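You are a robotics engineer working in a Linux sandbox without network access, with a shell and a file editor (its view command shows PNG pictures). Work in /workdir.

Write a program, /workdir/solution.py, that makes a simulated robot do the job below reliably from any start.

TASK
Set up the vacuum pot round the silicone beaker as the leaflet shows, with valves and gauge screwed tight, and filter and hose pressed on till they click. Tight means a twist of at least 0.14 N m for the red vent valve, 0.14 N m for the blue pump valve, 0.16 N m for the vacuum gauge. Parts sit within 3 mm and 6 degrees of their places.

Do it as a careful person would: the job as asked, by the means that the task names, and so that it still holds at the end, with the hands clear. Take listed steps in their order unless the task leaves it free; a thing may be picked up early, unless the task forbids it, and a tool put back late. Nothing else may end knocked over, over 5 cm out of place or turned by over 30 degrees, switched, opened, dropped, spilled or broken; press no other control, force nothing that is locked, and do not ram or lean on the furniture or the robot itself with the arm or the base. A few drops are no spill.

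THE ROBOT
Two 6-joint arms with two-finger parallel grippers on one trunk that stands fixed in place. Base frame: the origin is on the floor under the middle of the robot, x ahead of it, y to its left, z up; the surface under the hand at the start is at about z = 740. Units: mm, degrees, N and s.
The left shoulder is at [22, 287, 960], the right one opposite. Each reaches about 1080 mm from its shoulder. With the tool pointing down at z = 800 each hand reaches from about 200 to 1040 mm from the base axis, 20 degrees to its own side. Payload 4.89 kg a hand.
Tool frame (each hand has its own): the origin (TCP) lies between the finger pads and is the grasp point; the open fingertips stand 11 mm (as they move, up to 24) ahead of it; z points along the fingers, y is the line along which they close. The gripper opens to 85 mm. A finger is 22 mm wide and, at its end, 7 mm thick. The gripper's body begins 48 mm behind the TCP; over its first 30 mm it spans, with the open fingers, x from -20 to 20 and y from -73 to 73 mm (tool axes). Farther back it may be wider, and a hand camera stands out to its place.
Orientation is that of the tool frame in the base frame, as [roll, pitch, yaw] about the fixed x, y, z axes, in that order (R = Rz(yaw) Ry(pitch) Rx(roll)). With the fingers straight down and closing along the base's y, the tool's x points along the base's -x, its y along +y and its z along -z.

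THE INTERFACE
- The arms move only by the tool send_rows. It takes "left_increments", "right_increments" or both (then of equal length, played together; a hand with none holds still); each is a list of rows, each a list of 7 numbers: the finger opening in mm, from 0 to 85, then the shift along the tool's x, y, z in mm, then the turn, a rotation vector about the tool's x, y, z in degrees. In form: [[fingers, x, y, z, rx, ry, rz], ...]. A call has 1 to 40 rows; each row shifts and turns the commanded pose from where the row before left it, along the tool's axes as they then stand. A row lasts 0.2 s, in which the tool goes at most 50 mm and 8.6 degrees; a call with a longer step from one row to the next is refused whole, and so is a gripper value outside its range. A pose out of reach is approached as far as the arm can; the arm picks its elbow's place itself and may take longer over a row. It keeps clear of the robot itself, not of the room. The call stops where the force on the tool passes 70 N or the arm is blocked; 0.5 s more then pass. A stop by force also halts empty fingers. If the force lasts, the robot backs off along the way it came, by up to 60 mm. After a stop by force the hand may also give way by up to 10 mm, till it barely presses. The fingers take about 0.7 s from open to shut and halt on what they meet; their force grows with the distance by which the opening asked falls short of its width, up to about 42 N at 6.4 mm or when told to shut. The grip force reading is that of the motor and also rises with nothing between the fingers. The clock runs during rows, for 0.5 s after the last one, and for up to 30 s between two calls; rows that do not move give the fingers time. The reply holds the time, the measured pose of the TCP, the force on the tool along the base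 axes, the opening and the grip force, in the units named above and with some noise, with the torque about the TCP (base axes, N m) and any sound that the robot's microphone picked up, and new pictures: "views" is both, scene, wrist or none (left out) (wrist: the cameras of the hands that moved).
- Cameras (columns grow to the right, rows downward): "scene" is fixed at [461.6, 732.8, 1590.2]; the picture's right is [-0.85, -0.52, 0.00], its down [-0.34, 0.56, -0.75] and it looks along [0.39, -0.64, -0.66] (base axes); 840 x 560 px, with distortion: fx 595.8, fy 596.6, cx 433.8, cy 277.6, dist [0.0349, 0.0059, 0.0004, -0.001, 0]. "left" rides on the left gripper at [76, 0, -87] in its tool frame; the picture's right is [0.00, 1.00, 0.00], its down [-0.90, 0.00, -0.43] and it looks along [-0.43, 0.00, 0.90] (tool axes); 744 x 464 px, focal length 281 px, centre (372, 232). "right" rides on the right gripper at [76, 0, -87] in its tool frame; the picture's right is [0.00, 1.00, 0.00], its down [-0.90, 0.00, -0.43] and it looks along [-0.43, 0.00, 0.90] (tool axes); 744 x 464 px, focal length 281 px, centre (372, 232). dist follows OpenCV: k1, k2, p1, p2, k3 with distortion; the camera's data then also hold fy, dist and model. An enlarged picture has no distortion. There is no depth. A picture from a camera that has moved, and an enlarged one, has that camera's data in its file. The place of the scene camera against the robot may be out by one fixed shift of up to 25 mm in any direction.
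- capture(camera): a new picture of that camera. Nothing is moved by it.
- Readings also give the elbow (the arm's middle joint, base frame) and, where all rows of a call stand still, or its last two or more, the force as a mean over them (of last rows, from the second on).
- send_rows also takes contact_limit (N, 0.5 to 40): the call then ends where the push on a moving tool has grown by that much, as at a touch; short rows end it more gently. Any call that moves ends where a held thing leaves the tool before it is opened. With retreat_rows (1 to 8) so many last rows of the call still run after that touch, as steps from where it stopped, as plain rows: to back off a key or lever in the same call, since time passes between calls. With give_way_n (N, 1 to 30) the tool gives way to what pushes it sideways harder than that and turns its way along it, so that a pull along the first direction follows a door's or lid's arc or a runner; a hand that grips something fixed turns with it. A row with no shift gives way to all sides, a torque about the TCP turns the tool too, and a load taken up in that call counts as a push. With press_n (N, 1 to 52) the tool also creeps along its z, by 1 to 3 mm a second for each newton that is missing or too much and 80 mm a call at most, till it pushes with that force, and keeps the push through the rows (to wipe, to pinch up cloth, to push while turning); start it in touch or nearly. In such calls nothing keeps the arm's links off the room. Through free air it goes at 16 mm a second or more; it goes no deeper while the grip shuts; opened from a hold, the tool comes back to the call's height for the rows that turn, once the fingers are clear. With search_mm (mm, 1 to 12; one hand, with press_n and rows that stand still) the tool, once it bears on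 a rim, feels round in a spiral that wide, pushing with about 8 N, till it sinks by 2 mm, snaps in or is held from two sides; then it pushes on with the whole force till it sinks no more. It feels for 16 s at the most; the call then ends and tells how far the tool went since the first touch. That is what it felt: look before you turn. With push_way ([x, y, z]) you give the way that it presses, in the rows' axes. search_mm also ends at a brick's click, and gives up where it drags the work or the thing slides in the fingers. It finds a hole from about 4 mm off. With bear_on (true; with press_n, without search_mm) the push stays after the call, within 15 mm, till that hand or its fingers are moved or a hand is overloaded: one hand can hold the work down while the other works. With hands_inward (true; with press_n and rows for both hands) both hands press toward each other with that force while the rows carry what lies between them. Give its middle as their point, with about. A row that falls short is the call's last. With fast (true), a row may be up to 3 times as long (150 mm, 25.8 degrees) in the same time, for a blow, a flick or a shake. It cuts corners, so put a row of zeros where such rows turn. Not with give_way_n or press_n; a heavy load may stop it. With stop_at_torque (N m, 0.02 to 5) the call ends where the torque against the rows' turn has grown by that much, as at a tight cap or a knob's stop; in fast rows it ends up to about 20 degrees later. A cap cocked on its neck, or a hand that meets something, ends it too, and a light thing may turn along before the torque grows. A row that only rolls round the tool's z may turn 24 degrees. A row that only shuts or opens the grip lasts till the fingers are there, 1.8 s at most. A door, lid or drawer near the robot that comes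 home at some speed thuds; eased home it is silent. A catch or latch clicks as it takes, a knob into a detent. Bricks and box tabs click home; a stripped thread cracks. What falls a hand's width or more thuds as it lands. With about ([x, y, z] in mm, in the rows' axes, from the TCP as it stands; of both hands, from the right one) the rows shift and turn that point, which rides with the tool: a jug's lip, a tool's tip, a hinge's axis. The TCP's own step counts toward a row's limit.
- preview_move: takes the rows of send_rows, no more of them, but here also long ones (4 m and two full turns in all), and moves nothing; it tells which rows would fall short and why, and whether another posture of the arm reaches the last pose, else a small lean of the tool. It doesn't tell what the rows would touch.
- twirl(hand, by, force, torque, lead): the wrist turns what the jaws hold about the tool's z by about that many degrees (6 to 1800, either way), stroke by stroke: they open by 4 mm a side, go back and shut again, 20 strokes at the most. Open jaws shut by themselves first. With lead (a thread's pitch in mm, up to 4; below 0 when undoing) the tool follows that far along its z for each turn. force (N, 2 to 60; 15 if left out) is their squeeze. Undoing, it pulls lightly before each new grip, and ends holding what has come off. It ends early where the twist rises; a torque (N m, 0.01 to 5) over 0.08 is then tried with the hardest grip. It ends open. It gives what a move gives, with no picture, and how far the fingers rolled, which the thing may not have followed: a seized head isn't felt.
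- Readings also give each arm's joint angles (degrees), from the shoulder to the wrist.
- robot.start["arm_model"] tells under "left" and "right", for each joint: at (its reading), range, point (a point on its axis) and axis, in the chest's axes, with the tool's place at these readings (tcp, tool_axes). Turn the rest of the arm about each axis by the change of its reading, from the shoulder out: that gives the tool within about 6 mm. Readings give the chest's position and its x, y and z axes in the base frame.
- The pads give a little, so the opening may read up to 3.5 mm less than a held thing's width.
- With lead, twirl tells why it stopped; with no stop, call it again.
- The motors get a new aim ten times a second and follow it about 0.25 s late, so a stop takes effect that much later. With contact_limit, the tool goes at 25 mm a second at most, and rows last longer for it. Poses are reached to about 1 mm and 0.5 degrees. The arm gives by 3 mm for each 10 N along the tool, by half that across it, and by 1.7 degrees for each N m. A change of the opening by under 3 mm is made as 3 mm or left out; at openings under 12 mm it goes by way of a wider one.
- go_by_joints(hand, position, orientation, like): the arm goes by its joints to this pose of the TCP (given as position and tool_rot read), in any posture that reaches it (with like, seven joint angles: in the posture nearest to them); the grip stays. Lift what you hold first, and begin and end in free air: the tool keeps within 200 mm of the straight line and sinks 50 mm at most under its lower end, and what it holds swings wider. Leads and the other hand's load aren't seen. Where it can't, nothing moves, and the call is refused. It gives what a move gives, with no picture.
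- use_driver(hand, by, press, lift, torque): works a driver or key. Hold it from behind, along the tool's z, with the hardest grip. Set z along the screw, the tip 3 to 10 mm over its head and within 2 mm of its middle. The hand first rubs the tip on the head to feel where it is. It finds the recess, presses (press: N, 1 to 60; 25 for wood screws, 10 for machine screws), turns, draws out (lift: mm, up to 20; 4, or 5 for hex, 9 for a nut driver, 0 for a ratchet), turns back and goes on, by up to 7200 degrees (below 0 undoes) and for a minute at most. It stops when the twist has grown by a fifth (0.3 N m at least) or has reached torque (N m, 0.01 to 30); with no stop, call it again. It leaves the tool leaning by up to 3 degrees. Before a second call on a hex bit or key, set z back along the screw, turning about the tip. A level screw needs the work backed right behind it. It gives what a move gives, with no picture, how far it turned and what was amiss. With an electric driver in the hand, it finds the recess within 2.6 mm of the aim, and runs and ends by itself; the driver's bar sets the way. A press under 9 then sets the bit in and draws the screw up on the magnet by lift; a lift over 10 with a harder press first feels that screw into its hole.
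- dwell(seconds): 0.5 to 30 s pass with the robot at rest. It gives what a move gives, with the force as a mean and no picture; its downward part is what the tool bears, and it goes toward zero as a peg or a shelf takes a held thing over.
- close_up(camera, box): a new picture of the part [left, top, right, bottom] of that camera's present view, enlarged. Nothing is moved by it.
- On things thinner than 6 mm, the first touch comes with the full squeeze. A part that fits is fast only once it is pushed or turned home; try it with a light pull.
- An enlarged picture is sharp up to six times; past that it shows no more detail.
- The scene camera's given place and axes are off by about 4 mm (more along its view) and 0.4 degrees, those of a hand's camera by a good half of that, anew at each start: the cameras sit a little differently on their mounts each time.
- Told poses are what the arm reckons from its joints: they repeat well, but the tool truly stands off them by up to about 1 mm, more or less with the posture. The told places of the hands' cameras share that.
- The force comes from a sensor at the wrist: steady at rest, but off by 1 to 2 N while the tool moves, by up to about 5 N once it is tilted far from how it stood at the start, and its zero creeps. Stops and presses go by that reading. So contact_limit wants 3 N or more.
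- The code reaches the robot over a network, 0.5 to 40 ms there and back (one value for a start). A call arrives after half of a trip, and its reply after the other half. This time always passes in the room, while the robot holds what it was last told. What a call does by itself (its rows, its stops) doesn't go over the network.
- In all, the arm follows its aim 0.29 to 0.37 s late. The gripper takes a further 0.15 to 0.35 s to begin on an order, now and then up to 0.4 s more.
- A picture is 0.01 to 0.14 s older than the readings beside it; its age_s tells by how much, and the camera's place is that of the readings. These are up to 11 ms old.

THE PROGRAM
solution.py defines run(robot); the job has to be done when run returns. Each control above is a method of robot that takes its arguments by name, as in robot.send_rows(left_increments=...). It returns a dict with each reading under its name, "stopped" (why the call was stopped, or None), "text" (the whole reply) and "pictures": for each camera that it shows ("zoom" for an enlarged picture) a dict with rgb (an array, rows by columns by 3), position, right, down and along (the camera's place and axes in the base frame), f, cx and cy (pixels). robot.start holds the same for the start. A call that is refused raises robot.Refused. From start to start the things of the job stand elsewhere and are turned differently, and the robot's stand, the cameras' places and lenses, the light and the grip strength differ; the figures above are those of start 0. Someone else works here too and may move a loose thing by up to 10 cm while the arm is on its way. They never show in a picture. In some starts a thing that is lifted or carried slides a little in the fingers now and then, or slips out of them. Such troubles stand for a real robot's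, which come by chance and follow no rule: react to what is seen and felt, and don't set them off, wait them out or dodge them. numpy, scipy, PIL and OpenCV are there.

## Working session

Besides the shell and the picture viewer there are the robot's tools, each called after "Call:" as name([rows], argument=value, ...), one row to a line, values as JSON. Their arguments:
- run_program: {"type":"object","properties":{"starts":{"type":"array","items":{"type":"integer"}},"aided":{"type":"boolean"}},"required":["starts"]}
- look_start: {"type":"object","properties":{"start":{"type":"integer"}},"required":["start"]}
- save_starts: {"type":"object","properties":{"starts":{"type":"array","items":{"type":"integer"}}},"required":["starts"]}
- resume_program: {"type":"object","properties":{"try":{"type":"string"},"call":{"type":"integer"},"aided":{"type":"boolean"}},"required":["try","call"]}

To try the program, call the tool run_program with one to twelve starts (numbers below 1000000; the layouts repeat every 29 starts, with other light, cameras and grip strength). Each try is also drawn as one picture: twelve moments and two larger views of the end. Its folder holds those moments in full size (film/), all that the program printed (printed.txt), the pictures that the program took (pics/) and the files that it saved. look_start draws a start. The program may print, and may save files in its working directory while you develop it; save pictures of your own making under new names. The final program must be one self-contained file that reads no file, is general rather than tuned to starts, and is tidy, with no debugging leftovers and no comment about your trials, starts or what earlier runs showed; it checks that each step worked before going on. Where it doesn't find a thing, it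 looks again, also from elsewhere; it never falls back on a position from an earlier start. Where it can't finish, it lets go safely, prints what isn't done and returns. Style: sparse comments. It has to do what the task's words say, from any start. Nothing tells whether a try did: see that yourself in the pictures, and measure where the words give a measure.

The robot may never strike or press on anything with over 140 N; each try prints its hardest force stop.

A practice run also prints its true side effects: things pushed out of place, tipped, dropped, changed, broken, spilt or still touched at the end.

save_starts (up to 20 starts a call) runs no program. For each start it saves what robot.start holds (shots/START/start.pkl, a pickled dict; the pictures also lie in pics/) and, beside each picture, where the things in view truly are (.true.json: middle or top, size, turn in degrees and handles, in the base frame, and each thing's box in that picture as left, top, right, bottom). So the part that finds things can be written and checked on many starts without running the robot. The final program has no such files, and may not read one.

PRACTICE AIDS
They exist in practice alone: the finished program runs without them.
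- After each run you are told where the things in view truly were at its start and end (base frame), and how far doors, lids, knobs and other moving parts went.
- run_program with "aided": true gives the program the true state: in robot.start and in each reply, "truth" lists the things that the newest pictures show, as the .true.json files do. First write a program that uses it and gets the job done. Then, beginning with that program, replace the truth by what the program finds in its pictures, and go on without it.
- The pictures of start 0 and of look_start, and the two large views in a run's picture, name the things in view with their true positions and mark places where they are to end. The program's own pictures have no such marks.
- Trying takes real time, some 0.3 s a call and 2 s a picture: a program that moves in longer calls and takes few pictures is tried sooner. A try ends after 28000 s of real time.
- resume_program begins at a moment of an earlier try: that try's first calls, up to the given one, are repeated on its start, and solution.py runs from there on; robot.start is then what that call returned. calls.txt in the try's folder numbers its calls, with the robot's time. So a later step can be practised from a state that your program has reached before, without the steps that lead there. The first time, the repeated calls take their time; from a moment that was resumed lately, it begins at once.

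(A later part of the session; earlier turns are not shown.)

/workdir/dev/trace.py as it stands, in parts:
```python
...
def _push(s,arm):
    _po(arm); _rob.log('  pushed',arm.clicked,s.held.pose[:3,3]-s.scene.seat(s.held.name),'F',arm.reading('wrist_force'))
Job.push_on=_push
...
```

```bash
cd /workdir && sed -i 's/    _po(arm); _rob.log/    _po(s,arm); _rob.log/' dev/trace.py && ./mk.sh && cat src/a_geometry.py src/b_shapes.py src/c_arm.py
```

```text
1870 solution.py
"""Sets up the vacuum pot: beaker, gasket, lid, valves, gauge, filter and hose.

Units are mm, degrees, N and N m. Poses are 4 x 4 matrices in the base frame. A part's own
frame has its origin in the middle of its foot and its z along its axis.
"""
from dataclasses import dataclass, replace
from itertools import product

import cv2
import numpy as np
from scipy.spatial.transform import Rotation

X, Y, Z = np.eye(3)
NO_SPHERES = np.zeros((0, 4))


class Trouble(Exception):
    """A step did not work."""
    weight = 2


class Moved(Trouble):
    """A thing has been found away from where it was."""
    weight = 1


class Lost(Trouble):
    """A thing doesn't show anywhere."""
    weight = 5


# ---------------------------------------------------------------- geometry

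def unit(v):
    return v / np.linalg.norm(v, axis=-1, keepdims=True)


def length(v):
    return float(np.linalg.norm(v))


def heading(angle):
    a = np.radians(angle)
    return np.stack([np.cos(a), np.sin(a), 0 * a], -1)


def azimuth(v):
    return np.degrees(np.arctan2(v[..., 1], v[..., 0]))


def wrap(angle):
    return (angle + 180) % 360 - 180


def angle_between(a, b):
    return np.degrees(np.arccos(np.clip(unit(a) @ unit(b), -1, 1)))


def turn(vector):
    return Rotation.from_rotvec(vector, degrees=True).as_matrix()


def turn_vector(R):
    return Rotation.from_matrix(R).as_rotvec(degrees=True)


def pose(R, point):
    T = np.zeros(np.broadcast_shapes(np.shape(R)[:-2], np.shape(point)[:-1]) + (4, 4))
    T[..., :3, :3], T[..., :3, 3], T[..., 3, 3] = R, point, 1
    return T


def upright(point, yaw=0.0):
    return pose(turn(np.multiply.outer(yaw, Z)), point)


def lying(point, towards):
    axis = heading(towards)
    return pose(np.c_[Z, np.cross(axis, Z), axis], point)


def shifted(T, by):
    return pose(T[..., :3, :3], T[..., :3, 3] + by)


def backed(T, distance):
    return shifted(T, -distance * T[..., :3, 2])


def about(point, vector):
    R = turn(vector)
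    return pose(R, point - R @ point)


def apply(T, points):
    return points @ T[:3, :3].T + T[:3, 3]


def leaning(towards, lean, camera_high=True):
    """Tool orientation with the wrist leaning towards an azimuth."""
    out, sin, cos = heading(towards), np.sin(np.radians(lean)), np.cos(np.radians(lean))
    z = -out * sin - Z * cos
    x = (Z * sin - out * cos) * (1 if camera_high else -1)
    return np.c_[x, np.cross(z, x), z]


def between(A, B, step, swing, laps=0):
    """Poses from A to B; the turn about the vertical is made as such, so level things stay level."""
    qz, qw = Rotation.from_matrix(B[:3, :3] @ A[:3, :3].T).as_quat()[2:]
    yaw = wrap(2 * np.degrees(np.arctan2(qz, qw))) + 360 * laps
    rest = turn_vector(A[:3, :3].T @ turn(-yaw * Z) @ B[:3, :3])
    way = B[:3, 3] - A[:3, 3]
    rate = np.hypot(yaw, length(rest)) + abs(rest @ A[2, :3])
    count = int(np.ceil(max(1, length(way) / step, rate / swing)))
    t = np.arange(1, count + 1)[:, None] / count
    return pose(turn(t * yaw * Z) @ A[:3, :3] @ turn(t * rest), A[:3, 3] + t * way)


# ---------------------------------------------------------------- the hand's shape

def fingertip(opening):
    """How far the fingertips stand ahead of the TCP."""
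    return np.sqrt(57.15 ** 2 - (opening / 2 - 6) ** 2) - 32.83


def hand_boxes(opening):
    """Low and high corners in the tool frame, for the half of the hand with y > 0."""
    gap, tip = opening / 2, fingertip(opening)
    return np.array([
        [[-11, gap, tip - 38], [11, gap + 7, tip]],
        [[-11, gap, tip - 45], [11, gap + 14, tip - 7]],
        [[-15, gap, tip - 60], [15, gap + 31, tip - 44]],
        [[-19, 0, -58], [19, min(gap + 42, 78), min(tip - 58, -44)]],
        [[-21, 0, -100], [21, 75, -55]],
        [[-38, 0, -150], [38, 42, -100]],
        [[66, 0, -122], [100, 15, -89]],
        [[38, 0, -134], [75, 8, -108]],
        [[-58, 0, -128], [-32, 15, -88]]])


def corners(boxes):
    return np.stack([boxes[..., choice, [0, 1, 2]] for choice in product((0, 1), repeat=3)], -2)


def box_distance(points, low, high):
    out = np.maximum(low - points, points - high)
    return np.linalg.norm(np.maximum(out, 0), axis=-1) + np.minimum(out.max(-1), 0)


def segment_distance(points, a, b):
    d, v = (b - a)[:, None], points - a[:, None]
    t = np.clip((v * d).sum(-1) / (d * d).sum(-1), 0, 1)
    return np.linalg.norm(v - t[..., None] * d, axis=-1)


# ---------------------------------------------------------------- the parts' shapes

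@dataclass
class Solid:
    """A cone's frustum from a to b, perhaps with a bore; paint names its colour, if it has a plain one."""
    a: np.ndarray
    b: np.ndarray
    ra: float
    rb: float
    paint: str = ""
    bore: float = 0.0
    rim: bool = True
    opaque: bool = True

    def circle(self, end, radius, count):
        axis = unit(self.b - self.a)
        first = unit(np.cross(axis, Y if abs(axis[1]) < 0.9 else X))
        return end + radius * heading(np.arange(count) * 360 / count)[:, :2] @ [first, np.cross(axis, first)]

    def hull_points(self):
        return np.vstack([self.circle(self.a, self.ra, 64), self.circle(self.b, self.rb, 64)])

    def spheres(self):
        outer, span = max(self.ra, self.rb), length(self.b - self.a)
        size = min(outer, max(span / 2, 3), 0.25 * outer + 1.5, 5 if self.bore else 10)
        found = []
        for t in np.linspace(min(size / span, 0.5), max(1 - size / span, 0.5), int(np.ceil(span / (1.5 * size)))):
            radius = self.ra + t * (self.rb - self.ra) - size
            for r in np.arange(radius, self.bore - 0.01, -2.5 * size) if radius > self.bore else [max(radius, 0)]:
                found.append(self.circle(self.a + t * (self.b - self.a), r, int(4 * r / size) + 1))
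        points = np.vstack(found)
        return np.c_[points, np.full(len(points), size)]


def post(low, high, radius, paint="", top=None, at=0 * Z, **more):
    return Solid(at + low * Z, at + high * Z, radius, top or radius, paint, **more)


def handle(side):
    bends = np.array([[83, -27, 72], [108, -26, 72], [114, -19, 72], [114, 19, 72], [108, 26, 72], [83, 27, 72]])
    return [Solid(a, b, 3.3, 3.3) for a, b in zip(bends * [side, 1, 1], bends[1:] * [side, 1, 1])]


def port(paint, at):
    return [post(15, 18.1, 14.9, paint, at=at), post(18.1, 25, 4.3, "brass", at=at)]


def valve(paint):
    return [post(0, 11.2, 9.9, "brass"), post(13.4, 35.2, 13.45, paint), post(35.2, 39.5, 8),
            post(39.5, 51.6, 4.5, "brass"), post(51.6, 54, 4.5, "brass", top=2.6)]


PORTS = {"red": -60 * X, "blue": 60 * X}
SHAPES = {
    "pot": [post(3, 100.5, 85, bore=83, rim=False), post(100.5, 102, 88.5, bore=83), post(8, 17.5, 31, bore=25),
            *handle(1), *handle(-1)],
    "beaker": [post(0, 78.5, 23.5, top=27.1, bore=26.6, rim=False), post(78.5, 80, 28.5, bore=26.7)],
    "gasket": [post(0, 18, 96.5, "red", bore=91.3), post(7, 11, 91.3, bore=79.8)],
    "lid": [post(2, 15, 88.4, opaque=False), post(15, 35, 15.7), post(35, 42, 4.3, "brass"),
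            *port("red", PORTS["red"]), *port("blue", PORTS["blue"])],
    "red valve": valve("red"),
    "blue valve": valve("blue"),
    "gauge": [post(0, 11, 9.9, "brass"), post(18.8, 34, 23.2), post(34, 39, 23.5, bore=21.1)],
    "filter": [post(0, 16.3, 9.25, "red"), post(16.3, 20.2, 9.5, "bronze"), post(20.2, 36, 8.65, "bronze", top=7.35)],
    "coupler": [post(0, 15.7, 9.25, "blue"), post(15.7, 35.3, 9.3),
                Solid(np.array([9.3, 0, 27.5]), np.array([20, 0, 27.5]), 4.7, 4.7),
                Solid(np.array([20, 0, 27.5]), np.array([26, 0, 27.5]), 3.7, 3.7, "blue")],
}
GASKET_UNDER_LID = [post(0, 18, 96.5, "redder")]
# For each part in the leaflet's order: what it goes on, and where in that part's frame.
SEATS = {
    "beaker": ("pot", 8 * Z),
    "gasket": ("pot", 95 * Z),
    "lid": ("gasket", 11 * Z),
    "red valve": ("lid", PORTS["red"] + 17.6 * Z),
    "blue valve": ("lid", PORTS["blue"] + 17.6 * Z),
    "gauge": ("lid", 35 * Z),
    "filter": ("red valve", 39.7 * Z),
    "coupler": ("blue valve", 39.7 * Z),
}
LYING = ("red valve", "blue valve", "filter", "coupler")
SPHERES = {name: np.vstack([solid.spheres() for solid in solids]) for name, solids in SHAPES.items()}


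def spheres_of(name, T):
    return np.c_[apply(T, SPHERES[name][:, :3]), SPHERES[name][:, 3]]


def height_of(name):
    return max(solid.b[2] for solid in SHAPES[name])


def radius_of(name):
    return max(solid.rb for solid in SHAPES[name])


def middle_of(name, T):
    return apply(T, height_of(name) / 2 * Z)


def points_round(name, T, margin):
    """The corners of a box round the part."""
    centres, radii = np.split(spheres_of(name, T), [3], 1)
    return corners(np.array([(centres - radii).min(0) - margin, (centres + radii).max(0) + margin]))


def distance_between(name, A, B):
    marks = np.array([0 * Z, height_of(name) * Z, 30 * X if name in ("pot", "lid", "coupler") else 0 * X])
    return np.linalg.norm(apply(A, marks) - apply(B, marks), axis=1).max()


def stands(T):
    return T[2, 2] > 0.7


def resting(T):
    """The level frame at a part's foot; its x runs along the part if that lies."""
    return upright(T[:3, 3], azimuth(T[:3, 0 if stands(T) else 2]))


# ---------------------------------------------------------------- arms

UPPER_ARM, FOREARM, WRIST_OFFSET, WRIST_LINK, HAND_LENGTH = 425.0, 392.0, 134.0, 100.0, 242.1
JOINT_LOW = np.array([-160, -80, 12, -55, 22, -171])
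JOINT_HIGH = np.array([160, 105, 150, 255, 141, 171])


@dataclass
class Room:
    """What an arm has to keep clear of: the table top and spheres (x, y, z, radius)."""
    table: float
    spheres: np.ndarray


class Arm:
    def __init__(self, robot, name):
        self.robot, self.name = robot, name
        self.side = 1 if name == "left" else -1
        self.base = np.add(robot.start["chest position"], robot.start["arm_model"][name]["point"][0])
        self.reply = robot.start
        self.aim = self.pose
        self.opening = min(85.0, self.width)
        self.load = NO_SPHERES
        self.sounds = ""
        self.parking = pose(leaning(90 * self.side, 25), np.array([600, 520 * self.side, 1200]))

    def reading(self, what):
        return np.asarray(self.reply[f"{self.name}_{what}"], float)

    @property
    def pose(self):
        return pose(Rotation.from_euler("xyz", self.reading("tool_rot"), degrees=True).as_matrix(),
                    self.reading("position"))

    @property
    def parked(self):
        return length((self.aim - self.parking)[:3] * [100, 100, 100, 1]) < 20

    @property
    def clicked(self):
        return "snap" in self.sounds or "click" in self.sounds

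    @property
    def width(self):
        return float(self.reading("gripper_width"))

    def solve(self, T):
        """Joint angles, the points elbow to flange, and whether each pose is within reach."""
        x, z = T[:, :3, 0], T[:, :3, 2]
        wrist = T[:, :3, 3] - HAND_LENGTH * z - self.base
        radius = np.maximum(np.hypot(wrist[:, 0], wrist[:, 1]), WRIST_OFFSET)
        pan = azimuth(wrist) + self.side * np.degrees(np.arcsin(WRIST_OFFSET / radius))
        out, across = heading(pan), heading(pan + 90)
        link = unit(np.cross(z, across) + 1e-9)
        bend = wrist - WRIST_LINK * link
        far, high = (bend * out).sum(1), bend[:, 2]
        cosine = (far ** 2 + high ** 2 - UPPER_ARM ** 2 - FOREARM ** 2) / (2 * UPPER_ARM * FOREARM)
        q3 = np.arccos(np.clip(cosine, -1, 1))
        q2 = np.arctan2(far, high) - np.arctan2(FOREARM * np.sin(q3), UPPER_ARM + FOREARM * np.cos(q3))
        droop = (np.arctan2((link * out).sum(1), link[:, 2]) + np.pi / 2) % (2 * np.pi) - np.pi / 2
        q5 = np.arccos(-self.side * (z * across).sum(1))
        q6 = self.side * np.arctan2((np.cross(link, x) * z).sum(1), -(link * x).sum(1))
        q = np.c_[-self.side * pan, np.degrees(np.c_[q2, q3, q2 + q3 + np.pi / 2 - droop, q5, q6])]
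        elbow = UPPER_ARM * (np.sin(q2)[:, None] * out + np.cos(q2)[:, None] * Z)
        chain = np.stack([elbow, bend + self.side * WRIST_OFFSET * across, bend, wrist, wrist + 55 * z], 1)
        reachable = (radius > 300) & (q > JOINT_LOW).all(1) & (q < JOINT_HIGH).all(1)
        camera = T[:, :3, :3] @ [85, 0, -108] + T[:, :3, 3] - self.base
        reachable &= segment_distance(camera[:, None], chain[:, 0], chain[:, 1])[:, 0] > 85
        return q, chain + self.base, reachable

    def clearance(self, T, room, opening=None, load=NO_SPHERES, tips_to_table=0.0):
        """Least distance of arm, hand and load from the room at each pose; -inf out of reach."""
        _, chain, reachable = self.solve(T)
        result = np.full(len(T), -np.inf)
        if not reachable.any():
            return result
        T, chain = T[reachable], chain[reachable]
        centres, radii = room.spheres[:, :3], room.spheres[:, 3]
        boxes = hand_boxes(self.width if opening is None else opening)
        points = corners(boxes)
        heights = np.concatenate([points, points * [1, -1, 1]], 1) @ T[:, 2, :3].T + T[:, 2, 3] - room.table
        heights[:2] += tips_to_table
        gap = np.minimum(heights.min((0, 1)), chain[:, 1:, 2].min(1) - 65 - room.table)
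        if len(load):
            gap = np.minimum(gap, (T[:, 2, :3] @ load[:, :3].T - load[:, 3]).min(1) + T[:, 2, 3] - room.table)
        for i, (tool, links) in enumerate(zip(T, chain)):
            if gap[i] < 0 or not len(radii):
                continue
            local = (centres - tool[:3, 3]) @ tool[:3, :3]
            near = np.linalg.norm(local, axis=1) - radii < 230
            tall = centres[:, 2] + radii > links[:, 2].min() - 110
            if near.any():
                mirrored = np.c_[local[near, 0], abs(local[near, 1]), local[near, 2]]
                gap[i] = min(gap[i], (box_distance(mirrored[:, None], boxes[:, 0], boxes[:, 1]).min(1) - radii[near]).min())
                if len(load):
                    apart = np.linalg.norm(local[near, None] - load[:, :3], axis=2) - load[:, 3]
                    gap[i] = min(gap[i], (apart.min(1) - radii[near]).min())
            if tall.any():
                gap[i] = min(gap[i], (segment_distance(centres[tall], links[:-1], links[1:]) - radii[tall] - 62).min())
        result[reachable] = gap
        return result

    def strain(self, T):
        """Grows as joints near their limits; inf out of reach."""
        q, _, reachable = self.solve(T)
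        margin = np.minimum(q - JOINT_LOW, JOINT_HIGH - q)
        return np.where(reachable, ((1 - margin / 20).clip(0) ** 2).sum(1), np.inf)

    def follows(self, path):
        q, _, reachable = self.solve(path)
        return reachable[1:].all() and abs(np.diff(q, axis=0)).max(initial=0) < 40

    def send(self, rows, **options):
        rows = [[float(v) for v in row] for row in rows]
        self.reply = self.robot.send_rows(**{f"{self.name}_increments": rows}, **options)
        self.sounds += "".join(line for line in self.reply["text"].splitlines() if "heard" in line)
        return not self.reply["stopped"] and "out of reach" not in self.reply["text"]

    def play(self, path, **options):
        """Runs through the poses; tells whether it got to the last one."""
        for first in range(0, len(path), 40):
            poses = np.concatenate([self.aim[None], path[first:first + 40]])
            steps = np.linalg.inv(poses[:-1]) @ poses[1:]
            rows = np.c_[np.full(len(steps), self.opening), steps[:, :3, 3], turn_vector(steps[:, :3, :3])]
            if not self.send(rows, **options):
                passed = np.concatenate([poses[:1]] + [between(A, B, 0.2, 0.2) for A, B in zip(poses, poses[1:])])
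                misses = np.linalg.norm((passed - self.pose)[:, :3] * [40, 40, 40, 1], axis=(1, 2))
                on_line = misses.min() < 4 and "now the measured one" not in self.reply["text"]
                self.aim = passed[misses.argmin()] if on_line else self.pose
                return False
            self.aim = poses[-1]
        return True

    def line(self, goal, step=20.0, **options):
        return self.play(between(self.aim, goal, step, 8.0), **options)

    def rest(self, rows=2):
        self.send([[self.opening, 0, 0, 0, 0, 0, 0]] * rows)

    def settle(self):
        """Comes to rest in free air, and goes on from where the tool is measured to be."""
        self.rest()
        self.aim = self.pose

    def grip(self, opening):
        self.opening = opening
        self.rest(1)
        return self.width

    def spheres(self, T):
        chain = np.vstack([self.solve(T[None])[1][0], T[:3, 3]])
        points = np.vstack([np.linspace(a, b, 5) for a, b in zip(chain, chain[1:])])
        return np.c_[points, np.full(len(points), 80)]

    def detours(self, start, goal, table, loaded):
        """Stops on the way from start to goal, the most direct first; a load is kept low."""
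        def raised(T, height, inward=0):
            return shifted(T, max(0, table + height - T[2, 3]) * Z + inward * unit((self.base - T[:3, 3]) * [1, 1, 0]))

        way = (goal - start)[:3, 3] * [1, 1, 0]
        if length(way) < 60:
            yield []
        for height, short in product((60, 85, 115), (0, 110, 150, 200, 250)) if loaded else ():
            near = shifted(goal, -min(1, short / max(1, length(way))) * way)
            yield [raised(start, height), shifted(near, (table + height - near[2, 3]) * Z), raised(near, height)]
        for height, inward in product((190, 215, 240, 300, 140), (0, 50, 120)):
            yield [raised(start, height, inward), raised(goal, height, inward)]
        rng = np.random.default_rng(0)
        for _ in range(200):
            height = rng.uniform(170, 300)
            middle = self.base + rng.uniform(450, 720) * heading(-self.side * rng.uniform(0, 35))
            middle[2] = table + height + 30
            yaw = rng.uniform(-180, 180)
            R = turn(yaw * Z) @ start[:3, :3] if loaded else leaning(yaw, 0)
            up, over = (shifted(raised(T, height, rng.uniform(0, 120)), rng.uniform(-70, 70) * Y) for T in (start, goal))
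            yield [up, pose(R, middle), over]

    def route(self, start, goal, detours, room, opening, load, long_turns=True):
        """A clear path by the first of the detours that has one, or None."""
        ends = self.clearance(np.array([start, goal]), room, opening, load)
        if ends[1] == -np.inf:
            return None
        spare = (ends - 1.5).clip(-100)

        def leg(A, B, margin):
            for laps in (0, 1, -1) if long_turns else (0,):
                fine = between(A, B, 15, 5, laps)
                path = fine if len(load) else between(A, B, 45, 8.2, laps)
                if self.follows(np.concatenate([A[None], path])):
                    away = [np.linalg.norm(fine[:, :3, 3] - end[:3, 3], axis=1) for end in (start, goal)]
                    need = np.minimum(margin, np.minimum(spare[0] + 0.15 * away[0], spare[1] + 0.15 * away[1]))
                    return path if (self.clearance(fine, room, opening, load) >= need).all() else None
            return None

        for margin, stops in product((20, 8), detours):
            stops = [T for T, before in zip(stops, [start] + stops) if not np.allclose(T, before) and not np.allclose(T, goal)]
            if stops and not self.solve(np.array(stops))[2].all():
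                continue
            legs = []
            for A, B in zip([start] + stops, stops + [goal]):
                legs.append(leg(A, B, margin))
                if legs[-1] is None:
                    break
            else:
                return np.concatenate(legs)
        return None
```

Call:
run_program(starts=[96,87], aided=true)

```text
start 96: the program ran to its end; ended at 1285 s after 619 calls; force stops 0; side effects: none; picture: runs/032_start96/film.png
truly, at the start (base frame, mm): vacuum pot middle [775.0, 30.0, 929.0], turned -90.0 degrees; silicone beaker middle [641.0, -236.0, 918.0], turned 56.0 degrees; rubber gasket middle [935.0, 277.0, 887.0], turned -87.0 degrees; acrylic lid middle [688.0, 327.0, 899.0], turned 116.0 degrees; red vent valve middle [786.0, -186.0, 891.0], turned -151.0 degrees; blue pump valve middle [654.0, -43.0, 891.0], turned -99.0 degrees; vacuum gauge middle [716.0, -134.0, 897.0], turned -67.0 degrees; air filter middle [775.0, -117.0, 887.0], turned 101.0 degrees; blue hose coupler middle [753.0, -252.0, 887.0], turned 61.0 degrees; gauge block middle [855.0, -170.0, 885.0], turned -90.0 degrees; long mould wall middle [806.0, -430.0, 777.0], turned 0.0 degrees
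truly, at the end (base frame, mm): vacuum pot middle [775.0, 30.0, 929.0], turned -90.0 degrees; silicone beaker middle [775.0, 29.0, 926.0], turned 56.0 degrees; rubber gasket middle [776.0, 32.0, 982.0], turned -91.0 degrees; acrylic lid middle [775.0, 32.0, 1005.0], turned -139.0 degrees; red vent valve middle [821.0, 72.0, 1029.0], turned 140.0 degrees; blue pump valve middle [730.0, -7.0, 1029.0], turned 132.0 degrees; vacuum gauge middle [775.0, 32.0, 1038.0], turned -104.0 degrees; air filter middle [821.0, 72.0, 1059.0], turned -159.0 degrees; blue hose coupler middle [729.0, -12.0, 1059.0], turned 167.0 degrees
beaker: the beaker doesn't sit right
blue valve: the blue valve now lies where it is easier to take
filter: the filter now lies where it is easier to take
filter: the filter has moved
filter: the pot is gone from its place
filter: the filter now lies where it is easier to take
filter: the filter has moved

start 87: the program ran to its end; ended at 273 s after 193 calls; force stops 0; side effects: none; picture: runs/032_start87/film.png
truly, at the start (base frame, mm): vacuum pot middle [787.0, 30.0, 929.0], turned -93.0 degrees; silicone beaker middle [634.0, 115.0, 918.0], turned 71.0 degrees; rubber gasket middle [940.0, 270.0, 887.0], turned -90.0 degrees; acrylic lid middle [713.0, 384.0, 899.0], turned -22.0 degrees; red vent valve middle [940.0, -144.0, 891.0], turned 129.0 degrees; blue pump valve middle [616.0, -77.0, 891.0], turned -62.0 degrees; vacuum gauge middle [893.0, -247.0, 897.0], turned 138.0 degrees; air filter middle [719.0, -234.0, 887.0], turned 106.0 degrees; blue hose coupler middle [766.0, -228.0, 886.0], turned 166.0 degrees; gauge block middle [855.0, -170.0, 885.0], turned -90.0 degrees
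truly, at the end (base frame, mm): vacuum pot middle [787.0, 30.0, 929.0], turned -93.0 degrees; silicone beaker middle [788.0, 30.0, 926.0], turned 71.0 degrees; rubber gasket middle [788.0, 29.0, 982.0], turned -91.0 degrees; acrylic lid middle [713.0, 384.0, 899.0], turned -22.0 degrees; red vent valve middle [940.0, -144.0, 891.0], turned 129.0 degrees; blue pump valve middle [616.0, -77.0, 891.0], turned -62.0 degrees; vacuum gauge middle [893.0, -247.0, 897.0], turned 138.0 degrees; air filter middle [719.0, -234.0, 887.0], turned 106.0 degrees; blue hose coupler middle [766.0, -228.0, 886.0], turned 166.0 degrees
gasket: the gasket doesn't sit right
gasket: the gasket has left the fingers
gasket: the gasket wasn't found
gasket: the gasket wasn't found
Stopped, as the gasket wasn't found. Not done: gasket, lid, red valve, blue valve, gauge, filter, coupler.
```

```bash
cd /workdir && cat dev/tr.sh; dev/tr.sh 032_start87 "DONE beaker" "END" | head -80; cat src/d_vision.py src/e_search.py src/f_scene.py
```

```text
#!/bin/sh
# tr.sh RUN from to
sed -n "/$2/,/${3:-^END}/p" runs/$1/trace.txt | grep -v '!! take\|!! screw\|!! mount\|ok put_down\|!! seek' | sed 's/ support True/ sup/; s/stopped in row/row/; s/(right hand): //; s/(left hand): //; s/; the commanded.*on[e]*'"'"'//; s/ tilt 0.0//; s/\.0,/,/g; s/\.0\]/]/g; s/\.0 t/ t/; s/  */ /g' | cut -c1-170 | awk '/ lower /{printf "%s",substr($0,index($0,"lower")+5,index($0," F ")-index($0,"lower")-5); n=1; next} {if(n)print ""; n=0; print}' | grep -v "stroke True False"
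[80 98] DONE beaker cpu 35
[80 98] PLAN gasket left 0.9 w 18 36 pick lean 0 tw -90 hi place lean 0 tw -90 hi yaw 0
[83 105] locate 0.59 0.59 by [-1.5 -3.5 -0.4] gasket [939.1 269.1 877.9] yaw 0 TRUE [940, 270] 878.0 y-90 t0
[87 112] took 0.56 shown 0.56 [-0. 0. 0.1] 0.1 w 18.0 gasket [938.4 268.5 878. ] yaw 0 TRUE [939, 268] 907.0 y-91 t0 F [ 0.8 -0.7 -1.7]
[90 122] held 0.67 [-0.4 0.3 0.3] 0.1 gasket [ 786.7 31. 1042.8] yaw 0 tilt 0.1 TRUE [788, 31] 1042.0 y-91 t0
[90 122] sup 0.58 by [-0.7 -0.3 -0.5] seat [786.6 29.2 972.5] pot [786.6 29.2 877.5] yaw 90 TRUE [787, 30] 878.0 y-93 t0
[94 128] held 0.68 [-0.6 0.1 0.1] 0.1 SLID gasket [787.2 28.4 988.1] yaw -0 tilt 0.1 TRUE [788, 29] 988.0 y-91 t0
[94 128] sup 0.59 by [-0.1 -0. 0.2] seat [786.5 29.2 972.7] pot [786.5 29.2 877.7] yaw 90 TRUE [787, 30] 878.0 y-93 t0
 [-0.4 -0.7 0.1]
[103 140] sup 0.67 by [ 2.9 -2.7 2. ] seat [789.4 26.4 974.6] pot [789.4 26.4 879.6] yaw 91 TRUE [787, 30] 878.0 y-93 t0
[103 140] !! inspect the gasket doesn't sit right
[103 140] !! put_on the gasket doesn't sit right
[103 140] PLAN gasket right 1.2 w 18 36 pick lean 0 tw 0 hi place lean 1 tw 0 lo yaw 0
[108 154] locate 0.64 0.64 by [ 1.7 -0.1 -1.1] gasket [787.7 28.2 971.3] yaw 0 tilt 1.0 TRUE [787, 29] 973.0 y-91 t0
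[112 161] > right ['row 4 the held thing left the tool] F [ 0. -0.5 -0.4] w 0.0
[112 161] !! put_on the gasket has left the fingers
[115 166] ok review None
[152 213] !! put_on the gasket wasn't found
[191 270] !! put_on the gasket wasn't found
[193 273] END cpu 51


# ---------------------------------------------------------------- pictures

CAMERA_PLACE = np.array([76.0, 0, -87])
PAD_HALF, PAD_CORNER, PAD_THICK, PAD_LENGTH = 10.45, 3.5, 7.25, 37.5


def ramp(value, low, high):
    return np.clip((value - low) / (high - low), 0, 1)


def chroma(rgb):
    log = np.log(rgb + 4)
    return log[..., [0, 2]] - log[..., [1]]


def painted(paint, rgb, tint):
    """From 0 to 1, how well colours match a paint; tint is the table's chroma in this camera."""
    u, v = np.moveaxis(chroma(rgb) - tint, -1, 0)
    if paint == "red":
        return ramp(u + 0.25 * v, 0.25, 0.5)
    if paint == "redder":
        return u / 0.08
    if paint == "blue":
        return ramp(v - u, 0.6, 1.0)
    if paint == "brass":
        return ramp(-v, 0.25, 0.6) * ramp(u, -0.25, -0.1)
    if paint == "bronze":
        return ramp(u - v, 0.12, 0.3) * ramp(-u, -0.5, -0.35)
    if paint == "pale":
        return ramp(v - u, 0.35, 0.6)
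    return ramp(-np.hypot(u / 0.11, v / 0.2), -1.2, -0.8)


def frustum_blocks(solid, eye, points):
    """Which lines of sight from eye to points pass through the solid (all in its part's frame)."""
    span = length(solid.b - solid.a)
    axis, start, way = (solid.b - solid.a) / span, eye - solid.a, points - eye
    s0, ds = start @ axis, way @ axis + 1e-9
    ends = np.sort([(0.2 - s0) / ds, (span - 0.2 - s0) / ds], 0).clip(0, 1)
    off, drift = start - s0 * axis, way - np.outer(ds, axis)
    nearest = (-(drift @ off) / ((drift ** 2).sum(1) + 1e-9)).clip(*ends)
    t = np.array([ends[0], ends[1], nearest])
    radius = np.linalg.norm(off + t[..., None] * drift, axis=-1)
    outer = solid.ra + (solid.rb - solid.ra) * (s0 + t * ds) / span
    bore = solid.bore + outer - solid.rb if solid.bore else -1
    return (ends[1] > ends[0]) & (radius < outer - 0.4).any(0) & (radius > bore + 0.4).any(0)


class View:
    """A hand camera's picture, with the hand as it stood."""

    def __init__(self, picture, tool, opening, mount_error, tint):
        self.rgb = np.asarray(picture["rgb"], np.float32)
        self.tool, self.opening, self.tint, self.blurred = tool, opening, tint, {}
        correction = tool @ mount_error @ np.linalg.inv(tool)
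        self.eye = apply(correction, np.asarray(picture["position"], float))
        self.axes = np.array([picture["right"], picture["down"], picture["along"]]) @ correction[:3, :3].T
        self.focal, self.centre = picture["f"], np.array([picture["cx"], picture["cy"]]) - 0.5
        self.size = np.array(self.rgb.shape[1::-1])

    def depth(self, points):
        return np.maximum((points - self.eye) @ self.axes[2], 1.0)

    def project(self, points):
        return self.centre + self.focal * ((points - self.eye) @ self.axes[:2].T) / self.depth(points)[..., None]

    def colours(self, pixels, blur=0.5):
        level = round(np.log(blur) / np.log(1.4))
        if level not in self.blurred:
            self.blurred[level] = cv2.GaussianBlur(self.rgb, (0, 0), 1.4 ** level)
        u, v = np.moveaxis(np.float32(pixels).clip(-10, 1e4), -1, 0)
        return cv2.remap(self.blurred[level], u, v, cv2.INTER_LINEAR, borderMode=cv2.BORDER_REPLICATE)

    def hand_mask(self):
        mask = np.zeros(self.rgb.shape[:2], np.uint8)
        for box, side in product(corners(hand_boxes(self.opening)[:5] + [[-1] * 3, [1] * 3]), (1, -1)):
            pixels = self.project(apply(self.tool, box * [1, side, 1])).clip(-2e4, 2e4)
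            cv2.fillConvexPoly(mask, cv2.convexHull(np.int32(pixels)), 1)
        return mask

    def sees(self, points, things=(), hand=True):
        """Which points lie in the picture, hidden neither by the hand nor by the (solids, pose) things."""
        pixels = self.project(points)
        seen = (pixels > 2).all(1) & (pixels < self.size - 3).all(1)
        if hand:
            to_tool = np.linalg.inv(self.tool)
            eye = apply(to_tool, self.eye)
            way = apply(to_tool, points) - eye + 1e-9
            for (low, high), side in product(hand_boxes(self.opening)[:5], (1, -1)):
                t = np.sort([(corner * [1, side, 1] - eye) / way for corner in (low - 0.7, high + 0.7)], 0)
                seen &= t[0].max(1).clip(0) > t[1].min(1).clip(None, 1)
        for solids, T in things:
            inverse = np.linalg.inv(T)
            eye, local = apply(inverse, self.eye), apply(inverse, points)
            for solid in solids:
                if solid.opaque:
                    seen &= ~frustum_blocks(solid, eye, local)
        return seen


def hull_edge(view, points, spacing):
    """Points along the outline of a convex body, and their outward normals in the picture."""
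    pixels = view.project(points)
    order = cv2.convexHull(np.float32(pixels), returnPoints=False)[:, 0]
    order = np.r_[order, order[0]]
    sides = np.diff(pixels[order], axis=0)
    run = np.r_[0, np.cumsum(np.linalg.norm(sides, axis=1))]
    count = int(np.clip(run[-1] * view.depth(points).mean() / view.focal / spacing, 12, 160))
    at = (np.arange(count) + 0.5) * run[-1] / count
    k = np.searchsorted(run, at) - 1
    t = ((at - run[k]) / (run[k + 1] - run[k]))[:, None]
    return points[order[k]] * (1 - t) + points[order[k + 1]] * t, unit(sides[k])[:, ::-1] * [1, -1]


def outline(view, solids, T, others=()):
    """The visible edges of a part: points, outward normals and the paint within."""
    edges = []
    for solid in solids:
        spacing = 1.0 + solid.rb / 40
        edges.append((*hull_edge(view, apply(T, solid.hull_points()), spacing), solid.paint))
        if solid.bore and solid.rim:
            for radius in (solid.bore, solid.rb):
                edges.append((*hull_edge(view, apply(T, solid.circle(solid.b, radius, 128)), spacing), ""))
    points, normals = (np.vstack([edge[k] for edge in edges]) for k in (0, 1))
    paints = np.concatenate([[edge[2]] * len(edge[0]) for edge in edges])
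    seen = view.sees(points, [(solids, T), *others])
    return points[seen], normals[seen], paints[seen]


def edge_strengths(view, points, normals, paints, step):
    """How much each point looks like its edge, at 41 offsets of step mm along its normal."""
    scale = step * view.focal / view.depth(points)
    offsets = np.arange(-22, 23)[:, None] * (scale[:, None] * normals)[:, None]
    strip = view.colours(view.project(points)[:, None] + offsets, max(0.5, 0.5 * np.median(scale)))
    inner, outer = (strip[:, :-4] + strip[:, 1:-3]) / 2, (strip[:, 3:-1] + strip[:, 4:]) / 2
    contrast = np.linalg.norm(inner - outer, axis=2) / (np.linalg.norm(inner + outer, axis=2) / 2 + 30)
    strength = contrast / (contrast + 0.15)
    for paint in set(paints) - {""}:
        rows = paints == paint
        change = painted(paint, strip[rows, :-4], view.tint) - painted(paint, strip[rows, 4:], view.tint)
        strength[rows] *= 0.2 + 1.3 * change.clip(0, 1)
    return strength


@dataclass
class Fit:
    pose: np.ndarray
    score: float = 0.0


def best(fits):
    return max(fits, key=lambda fit: fit.score, default=Fit(np.eye(4)))


def fit_edges(views, edges_of, T, pivot, spread, frame=np.eye(3)):
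    """Moves a part onto the pictures' edges; spread: its freedom along and about the frame's axes."""
    spread = np.asarray(spread, float)
    total, rng = np.zeros(6), np.random.default_rng(0)
    pixel = min(float(view.depth(pivot)) / view.focal for view in views)

    def moved():
        return shifted(about(pivot, frame @ (total * spread)[3:]) @ T, frame @ (total * spread)[:3])

    for stage in range(5):
        centre, slopes, edges = pivot + frame @ (total * spread)[:3], [], []
        for view in views:
            points, normals, paints = edges_of(view, moved())
            if len(points):
                moves = [0 * points + axis for axis in frame.T] + [np.radians(np.cross(axis, points - centre)) for axis in frame.T]
                across = [((view.project(points + 0.1 * move) - view.project(points)) * normals).sum(1) for move in moves]
                slopes.append(10 * np.transpose(across) * spread * view.depth(points)[:, None] / view.focal)
                edges.append((view, points, normals, paints))
        if sum(map(len, slopes)) < 25:
            return Fit(T)
        slope, finest = np.vstack(slopes), max(0.1, 0.4 * pixel)
        widest = max(finest, 0.11 * abs(slope).max())
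        step = (widest, np.sqrt(widest * finest), finest, finest, max(0.3, 0.6 * pixel))[stage]
        strength = np.vstack([edge_strengths(*edge, step) for edge in edges])
        if stage == 4:
            return Fit(moved(), float(strength[:, 19:22].max(1).mean()) * min(1, len(strength) / 80))
        total += search_shift(strength, slope / step, total, rng) if stage < 2 else refine_shift(strength, slope / step, total, step)


def search_shift(strength, slope, total, rng):
    rows, change = np.arange(len(slope)), np.zeros(6)
    width = np.minimum(1.0, (10 if total.any() else 20) / (abs(slope).max(0) + 1e-9))
    for _ in range(6):
        trials = change + width * rng.standard_normal((400, 6))
        at = (trials @ slope.T + 20).clip(0, 39.999)
        low = at.astype(int)
        quality = (strength[rows, low] * (1 + low - at) + strength[rows, low + 1] * (at - low)).mean(1)
        elite = trials[np.argsort(0.01 * ((trials + total) ** 2).sum(1) - quality)[:12]]
        change, width = elite[0], 0.5 * width + 0.25 * elite.std(0)
    return change


def refine_shift(strength, slope, total, step):
    rows, change = np.arange(len(slope)), np.zeros(6)
    for window in (4.0, 3.0, 2.0, 2.0):
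        pull = np.exp(-0.5 * ((np.arange(41) - 20 - (slope @ change)[:, None]) / window) ** 2)
        peak = (strength * pull)[:, 1:-1].argmax(1) + 1
        for _ in range(2):
            peak = (peak + strength[rows[:, None], peak[:, None] + [-1, 0, 1]].argmax(1) - 1).clip(1, 39)
        before, top, after = (strength[rows, peak + k] for k in (-1, 0, 1))
        found = peak - 20 + ((after - before) / (4 * top - 2 * before - 2 * after).clip(1e-6)).clip(-1, 1)
        weight = (top * step / 0.6) ** 2 / (1 + ((found - slope @ change) / window) ** 2) ** 2
        change = np.linalg.solve((slope.T * weight) @ slope + np.eye(6), (slope.T * weight) @ found - total)
    return change


def fit_solids(views, solids, T, spread, frame=np.eye(3), others=(), pivot=None):
    pivot = apply(T, np.mean([solid.b for solid in solids], 0)) if pivot is None else pivot
    return fit_edges(views, lambda view, at: outline(view, solids, at, others), T, pivot, spread, frame)


def pad_edges(view, T):
    """The outline of both finger pads."""
    gap, tip = view.opening / 2, fingertip(view.opening)
    arc = PAD_CORNER * heading(np.linspace(0, 90, 8))[:, :2] + [PAD_HALF - PAD_CORNER, tip - PAD_CORNER]
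    profile = np.vstack([arc, [[PAD_HALF, tip - PAD_LENGTH]]])
    edges = []
    for side in (1, -1):
        pad = np.array([[mirror * x, side * y, z] for x, z in profile for mirror in (1, -1) for y in (gap, gap + PAD_THICK)])
        points, normals = hull_edge(view, apply(T, pad), 0.5)
        x, _, z = apply(np.linalg.inv(T), points).T
        free = (z > tip - PAD_LENGTH + 0.1) | (x < 0.1 - PAD_HALF)
        edges.append((points[free], normals[free]))
    points, normals = (np.vstack([edge[k] for edge in edges]) for k in (0, 1))
    return points, normals, np.full(len(points), "")


class Camera:
    def __init__(self, arm):
        self.arm, self.mount_error, self.tint, self.calibrated = arm, np.eye(4), None, False
        self.first = arm.robot.start["pictures"][arm.name], arm.pose

    def look(self, points=None):
        """A new picture, enlarged on these points."""
        first = View(*self.first, 0, self.mount_error, None)
        corner, size = np.zeros(2), first.size
        if points is not None:
            pixels = first.project(apply(first.tool @ np.linalg.inv(self.arm.pose), points)).clip(0, size)
            size = size * np.clip(((np.ptp(pixels, axis=0) + 16) / size).max(), 1 / 6, 1)
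            corner = ((pixels.min(0) + pixels.max(0) - size) / 2).clip(0, first.size - size)
        reply = self.arm.robot.close_up(camera=self.arm.name, box=[int(v) for v in (*corner, *(corner + size))])
        return View(reply["pictures"]["zoom"], self.arm.pose, self.arm.width, self.mount_error, self.tint)

    def calibrate(self):
        """Takes the table's tint and the camera's place on the hand; the open hand has to look down on the table."""
        self.tint = np.median(chroma(self.look().rgb[20:240, 260:500]).reshape(-1, 2), 0)
        pads = corners(hand_boxes(self.arm.width)[0] + [[-3] * 3, [3] * 3])
        view = self.look(apply(self.arm.pose, np.vstack([pads, pads * [1, -1, 1]])))
        fit = best(fit_edges([view], pad_edges, shifted(view.tool, start), view.eye + start, [5, 5, 5, 0.3, 0.3, 0.3])
                   for start in 2.5 * np.array(list(product((-1, 1), repeat=3))))
        if fit.score > 0.45:
            self.mount_error, self.calibrated = np.linalg.inv(fit.pose) @ view.tool, True


# ---------------------------------------------------------------- finding things

CELL = 2.0
GRID = np.stack(np.meshgrid(np.arange(430, 1170, CELL), np.arange(-400, 620, CELL), 0.0, indexing="ij"), -1)[:, :, 0]
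CLEAR, SURE, LIKELY = 0.55, 0.45, 0.33
MARKS = {"gasket": "red", "red valve": "red", "blue valve": "blue", "filter": "red", "coupler": "blue"}


def disc(radius):
    return cv2.getStructuringElement(cv2.MORPH_ELLIPSE, (2 * round(radius / CELL) + 1,) * 2)


def mean_within(values, radius):
    return cv2.filter2D(np.float32(values), -1, np.float32(disc(radius) / disc(radius).sum()))


def from_above(view, height, mask=None):
    """The picture laid on the level plane at that height, and where the mask leaves it free."""
    pixels = np.float32(view.project(GRID + height * Z)).clip(-10, 1e4)
    free = cv2.remap(1 - (view.hand_mask() if mask is None else mask), pixels[..., 0], pixels[..., 1], cv2.INTER_NEAREST)
    scale = CELL * view.focal / max(view.eye[2] - height, 50)
    return view.colours(pixels, max(0.5, 0.4 * scale)), cv2.erode(free, disc(4)) > 0


def top_view(view, height, things):
    """Where the level at that height shows, past hand and things, and where it is bare wood."""
    mask = view.hand_mask()
    for solids, T in things:
        for solid in solids:
            cv2.fillConvexPoly(mask, cv2.convexHull(np.int32(view.project(apply(T, solid.hull_points())).clip(-2e4, 2e4))), 1)
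    rgb, seen = from_above(view, height, mask)
    wood, light = seen & (painted("wood", rgb, view.tint) > 0.5), rgb.sum(2)
    return seen, wood & (light > 0.2 * np.median(light[wood]) if wood.any() else False)


def ring_map(view, radius, height):
    """How well a level circle round each cell follows the picture's edges."""
    rgb, seen = from_above(view, height)
    log = np.log(rgb + 15)
    slope = cv2.Sobel(log, -1, 0, 1) + 1j * cv2.Sobel(log, -1, 1, 0)
    doubled = (slope ** 2).sum(2)
    doubled *= seen / (abs(doubled) + 0.25)
    steps = np.arange(-round(radius / CELL) - 4, round(radius / CELL) + 5)
    offset = steps[:, None] + 1j * steps
    band = np.exp(-0.5 * (abs(offset) - radius / CELL) ** 2)
    band /= band.sum()
    kernel = band * np.exp(2j * np.angle(offset))

    def spread(values, weights):
        return cv2.filter2D(np.float32(values), -1, np.float32(weights), borderType=cv2.BORDER_CONSTANT)

    return (spread(doubled.real, kernel.real) + spread(doubled.imag, kernel.imag)) / spread(seen, band).clip(0.7)


def paint_map(view, paint, height):
    rgb, seen = from_above(view, height)
    return painted(paint, rgb, view.tint) * seen


def peaks(values, height, least, count, apart=20):
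    values, found = values.copy(), []
    while len(found) < count and values.max() > least:
        point = GRID[np.unravel_index(values.argmax(), values.shape)]
        values[np.linalg.norm(GRID - point, axis=2) < apart] = 0
        found.append(point + height * Z)
    return found


def patches(view, paint, radius, height, allowed):
    paint = paint_map(view, paint, height)
    return peaks((mean_within(paint, 0.85 * radius) - mean_within(paint, 2.2 * radius)) * allowed, height, 0.35, 14)


def guesses_of(view, name, level, allowed):
    """Groups of poses, one for each place where the part may rest on that level."""
    if name in LYING:
        body = next(solid for solid in SHAPES[name] if solid.paint == MARKS[name])
        for point in patches(view, body.paint, body.rb, level + radius_of(name), allowed):
            yield [lying(point - (body.a[2] + body.b[2]) / 2 * heading(towards), towards) @ upright(0 * Z, roll)
                   for towards in range(0, 360, 15) for roll in ((90, -90) if name == "coupler" else (0,))]
    widest = max(SHAPES[name], key=lambda solid: solid.rb)
    values = ring_map(view, (widest.rb + (widest.bore or widest.rb)) / 2, level + widest.b[2]) * allowed
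    if name in MARKS:
        values *= cv2.dilate(mean_within(paint_map(view, MARKS[name], level + widest.b[2]), 4), disc(min(widest.rb + 16, 100)))
    if name == "beaker":
        values *= ramp(mean_within(paint_map(view, "pale", level + widest.b[2]), 22), 0.15, 0.5)
    yaws = {"pot": range(0, 180, 4), "lid": range(0, 360, 4), "coupler": range(0, 360, 20)}.get(name, [0])
    for point in peaks(values, level + widest.b[2], 0.25 if name in LYING else 0.4, 4):
        yield [upright(point - widest.b[2] * Z, yaw) for yaw in yaws]


def fit_resting(views, name, T, others=(), shift=4.0, rise=0.5):
    """Fits a part that rests on a level top."""
    if stands(T):
        spread, frame = [shift, shift, rise, 0, 0, {"pot": 3, "lid": 3, "coupler": 10}.get(name, 0)], np.eye(3)
    else:
        spread, frame = [shift, shift, rise, 12 if name == "coupler" else 0, 1, 8], turn(azimuth(T[:3, 2]) * Z)
    return fit_solids(views, SHAPES[name], T, spread, frame, others, middle_of(name, T))


def best_guess(view, name, guesses, others=()):
    def rough(T):
        points, normals, paints = outline(view, SHAPES[name], T)
        return edge_strengths(view, points, normals, paints, 1.2)[:, 19:22].max(1).mean() if len(points) > 30 else 0

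    def fitted(T):
        fit = fit_resting([view], name, T, others)
        shown = view.sees(spheres_of(name, fit.pose)[:, :3]).mean()
        return Fit(fit.pose, fit.score * min(1, shown / 0.7))

    return best(map(fitted, sorted(guesses, key=rough)[-3:]))


def table_height(camera, view):
    """From the size in which the gasket shows; None if it doesn't."""
    found = [(ring_map(view, 96, height) + ring_map(view, 80, height), height) for height in range(780, 1000, 12)]
    values, height = max(found, key=lambda each: each[0].max())
    for point in peaks(values, height - 9, 0.5, 1):
        fit = fit_resting([camera.look(points_round("gasket", upright(point), 15))], "gasket", upright(point), rise=15)
        if fit.score > LIKELY:
            return fit.pose[2, 3]
    return None


def tall_and_low(busy, table, behind):
    """Spheres for the large things on a map of what isn't bare table, and a map of the small ones."""
    busy = cv2.morphologyEx(np.uint8(busy), cv2.MORPH_OPEN, disc(2))
    large, medium = (cv2.morphologyEx(cv2.morphologyEx(busy, cv2.MORPH_CLOSE, disc(gaps)), cv2.MORPH_OPEN, disc(size))
                     for gaps, size in ((6, 36), (14, 26)))
    large |= medium & cv2.dilate(large, disc(80))
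    tall = [NO_SPHERES]
    for setback, heights in ((24, (20, 60, 110)), (60, (160, 205, 250))):
        inner = cv2.erode(large, disc(setback))
        for contour in cv2.findContours(inner, cv2.RETR_LIST, cv2.CHAIN_APPROX_NONE)[0]:
            points = GRID[contour[::12, 0, 1], contour[::12, 0, 0]]
            tall += [[[x, y, table + height, 26]] for x, y, _ in points if x > behind for height in heights]
    return np.vstack(tall), busy > cv2.dilate(large, disc(8))


# ---------------------------------------------------------------- what is known of the table

class Scene:
    def __init__(self):
        self.table = None
        self.poses, self.scores = {}, {}
        self.built, self.first_places, self.last_places = [], [], {}
        self.stack_lost, self.doubt = False, None
        self.busy, self.blue = np.zeros((2, *GRID.shape[:2]), bool)
        self.tall, self.low, self.hose = NO_SPHERES, None, None

    def things(self, without=(), least=0.0):
        return [(SHAPES[name], T) for name, T in self.poses.items() if name not in without and self.scores[name] >= least]

    def spheres(self, without=()):
        return np.vstack([self.tall] + [spheres_of(name, T) for name, T in self.poses.items() if name not in without])

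    def loose(self):
        return [name for name in self.poses if name not in (*self.built, "pot")]

    def sure_of(self, name):
        return self.scores.get(name, 0) >= SURE

    def seat(self, name):
        support, place = SEATS[name]
        return apply(self.poses[support], place)

    def lid_top(self):
        return self.poses["lid"][2, 3] + SHAPES["lid"][0].b[2]

    def note(self, name, fit):
        """Takes a part's new pose; what is built on it goes along."""
        for rider in self.built:
            if SEATS[rider][0] == name:
                self.note(rider, Fit(fit.pose @ np.linalg.inv(self.poses[name]) @ self.poses[rider], self.scores[rider]))
        self.poses[name], self.scores[name] = fit.pose, fit.score

    def forget(self, name):
        self.last_places[name] = self.poses.pop(name)[:2, 3]
        del self.scores[name]

    def search(self, camera, view, name, level, others):
        """The best fit among the places in the view where the part may rest, each looked at closely."""
        allowed, filled = np.ones(GRID.shape[:2], bool), []
        if level == self.table:
            for solids, T in others:
                filled.append(([replace(solid, bore=solid.bore * (solid.bore > 75 > solid.b[2]), opaque=True) for solid in solids], T))
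                if min(radius_of(name), max(solid.rb for solid in solids)) > 80:
                    allowed &= np.linalg.norm((GRID - T[:3, 3])[..., :2], axis=2) > 100
        elif radius_of(name) < 50:
            allowed &= np.linalg.norm((GRID - self.poses["lid"][:3, 3])[..., :2], axis=2) < radius_of("lid")
        if level == self.table and radius_of(name) < 50:
            seen, wood = top_view(view, level, [])
            allowed &= mean_within(wood, 50) > 0.3 * mean_within(seen, 50)
        found = best([])
        for guesses in guesses_of(view, name, level, allowed):
            centre = np.mean([middle_of(name, T) for T in guesses], 0)
            if radius_of(name) > 80 or view.sees(np.array([[*centre[:2], level + 9]]), filled, hand=False)[0]:
                around = np.vstack([points_round(name, T, 8) for T in guesses])
                found = best([found, best_guess(camera.look(around), name, guesses, others)])
                if found.score >= CLEAR:
                    break
        return found

    def find(self, camera, view, names):
        """Searches the view for those of the parts that haven't shown clearly yet."""
        for name in names:
            if self.scores.get(name, 0) < CLEAR:
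                fit = self.search(camera, view, name, self.table, self.things([name], 0.4))
                if "lid" in self.built and fit.score < CLEAR:
                    fit = best([fit, self.search(camera, view, name, self.lid_top(), self.things([name]))])
                if fit.score > max(LIKELY, self.scores.get(name, 0)):
                    self.note(name, fit)

    def note_clutter(self, views, reach=np.inf):
        """Maps what lies on the table besides the parts, each place from the nearest view."""
        nearest = np.full(GRID.shape[:2], reach)
        for view in views:
            seen, wood = top_view(view, self.table, self.things())
            distance = np.where(seen, np.linalg.norm((GRID - view.eye)[..., :2], axis=2), np.inf)
            self.busy = np.where(distance < nearest, ~wood, self.busy)
            self.blue = np.where(distance < nearest, paint_map(view, "blue", self.table) > 0.5, self.blue)
            nearest = np.minimum(distance, nearest)
        self.tall, low = tall_and_low(self.busy, self.table, self.poses["pot"][0, 3])
        self.low, self.hose = (GRID[::2, ::2][cells[::2, ::2]] + (self.table + 8) * Z for cells in (low, low & self.blue))

    def hose_root(self):
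        """About where the hose leaves the pump."""
        points = np.vstack([self.hose, self.poses["pot"][:3, 3] + 250 * X])
        return points[points[:, 0] > points[:, 0].max() - 20].mean(0)

    def winding(self, T):
        """How far the barb of a coupler at T is turned from the way to the pump; the hose tells the sense of a half turn."""
        direct, offsets = azimuth(self.hose_root() - T[:3, 3]), self.hose - T[:3, 3]
        angle, near = wrap(azimuth(T[:3, 0]) - direct), offsets[np.linalg.norm(offsets, axis=1) < 130]
        if abs(angle) > 140 and angle * (near @ heading(direct + 90)).sum() < 0:
            return angle - np.copysign(360, angle)
        return angle

    def measure_table(self, views):
        """Sets the table's height by how the large parts show from several places."""
        fits = [fit_resting(views, name, self.poses[name], self.things([name]), rise=4)
                for name in ("pot", "gasket", "lid", "beaker") if name in self.poses]
        self.raise_table(np.median([fit.pose[2, 3] for fit in fits]) - self.table)

    def raise_table(self, rise):
        self.table += rise
        for name, T in self.poses.items():
            if not self.built or name not in ("pot", *self.built):
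                self.poses[name] = shifted(T, rise * Z)
```

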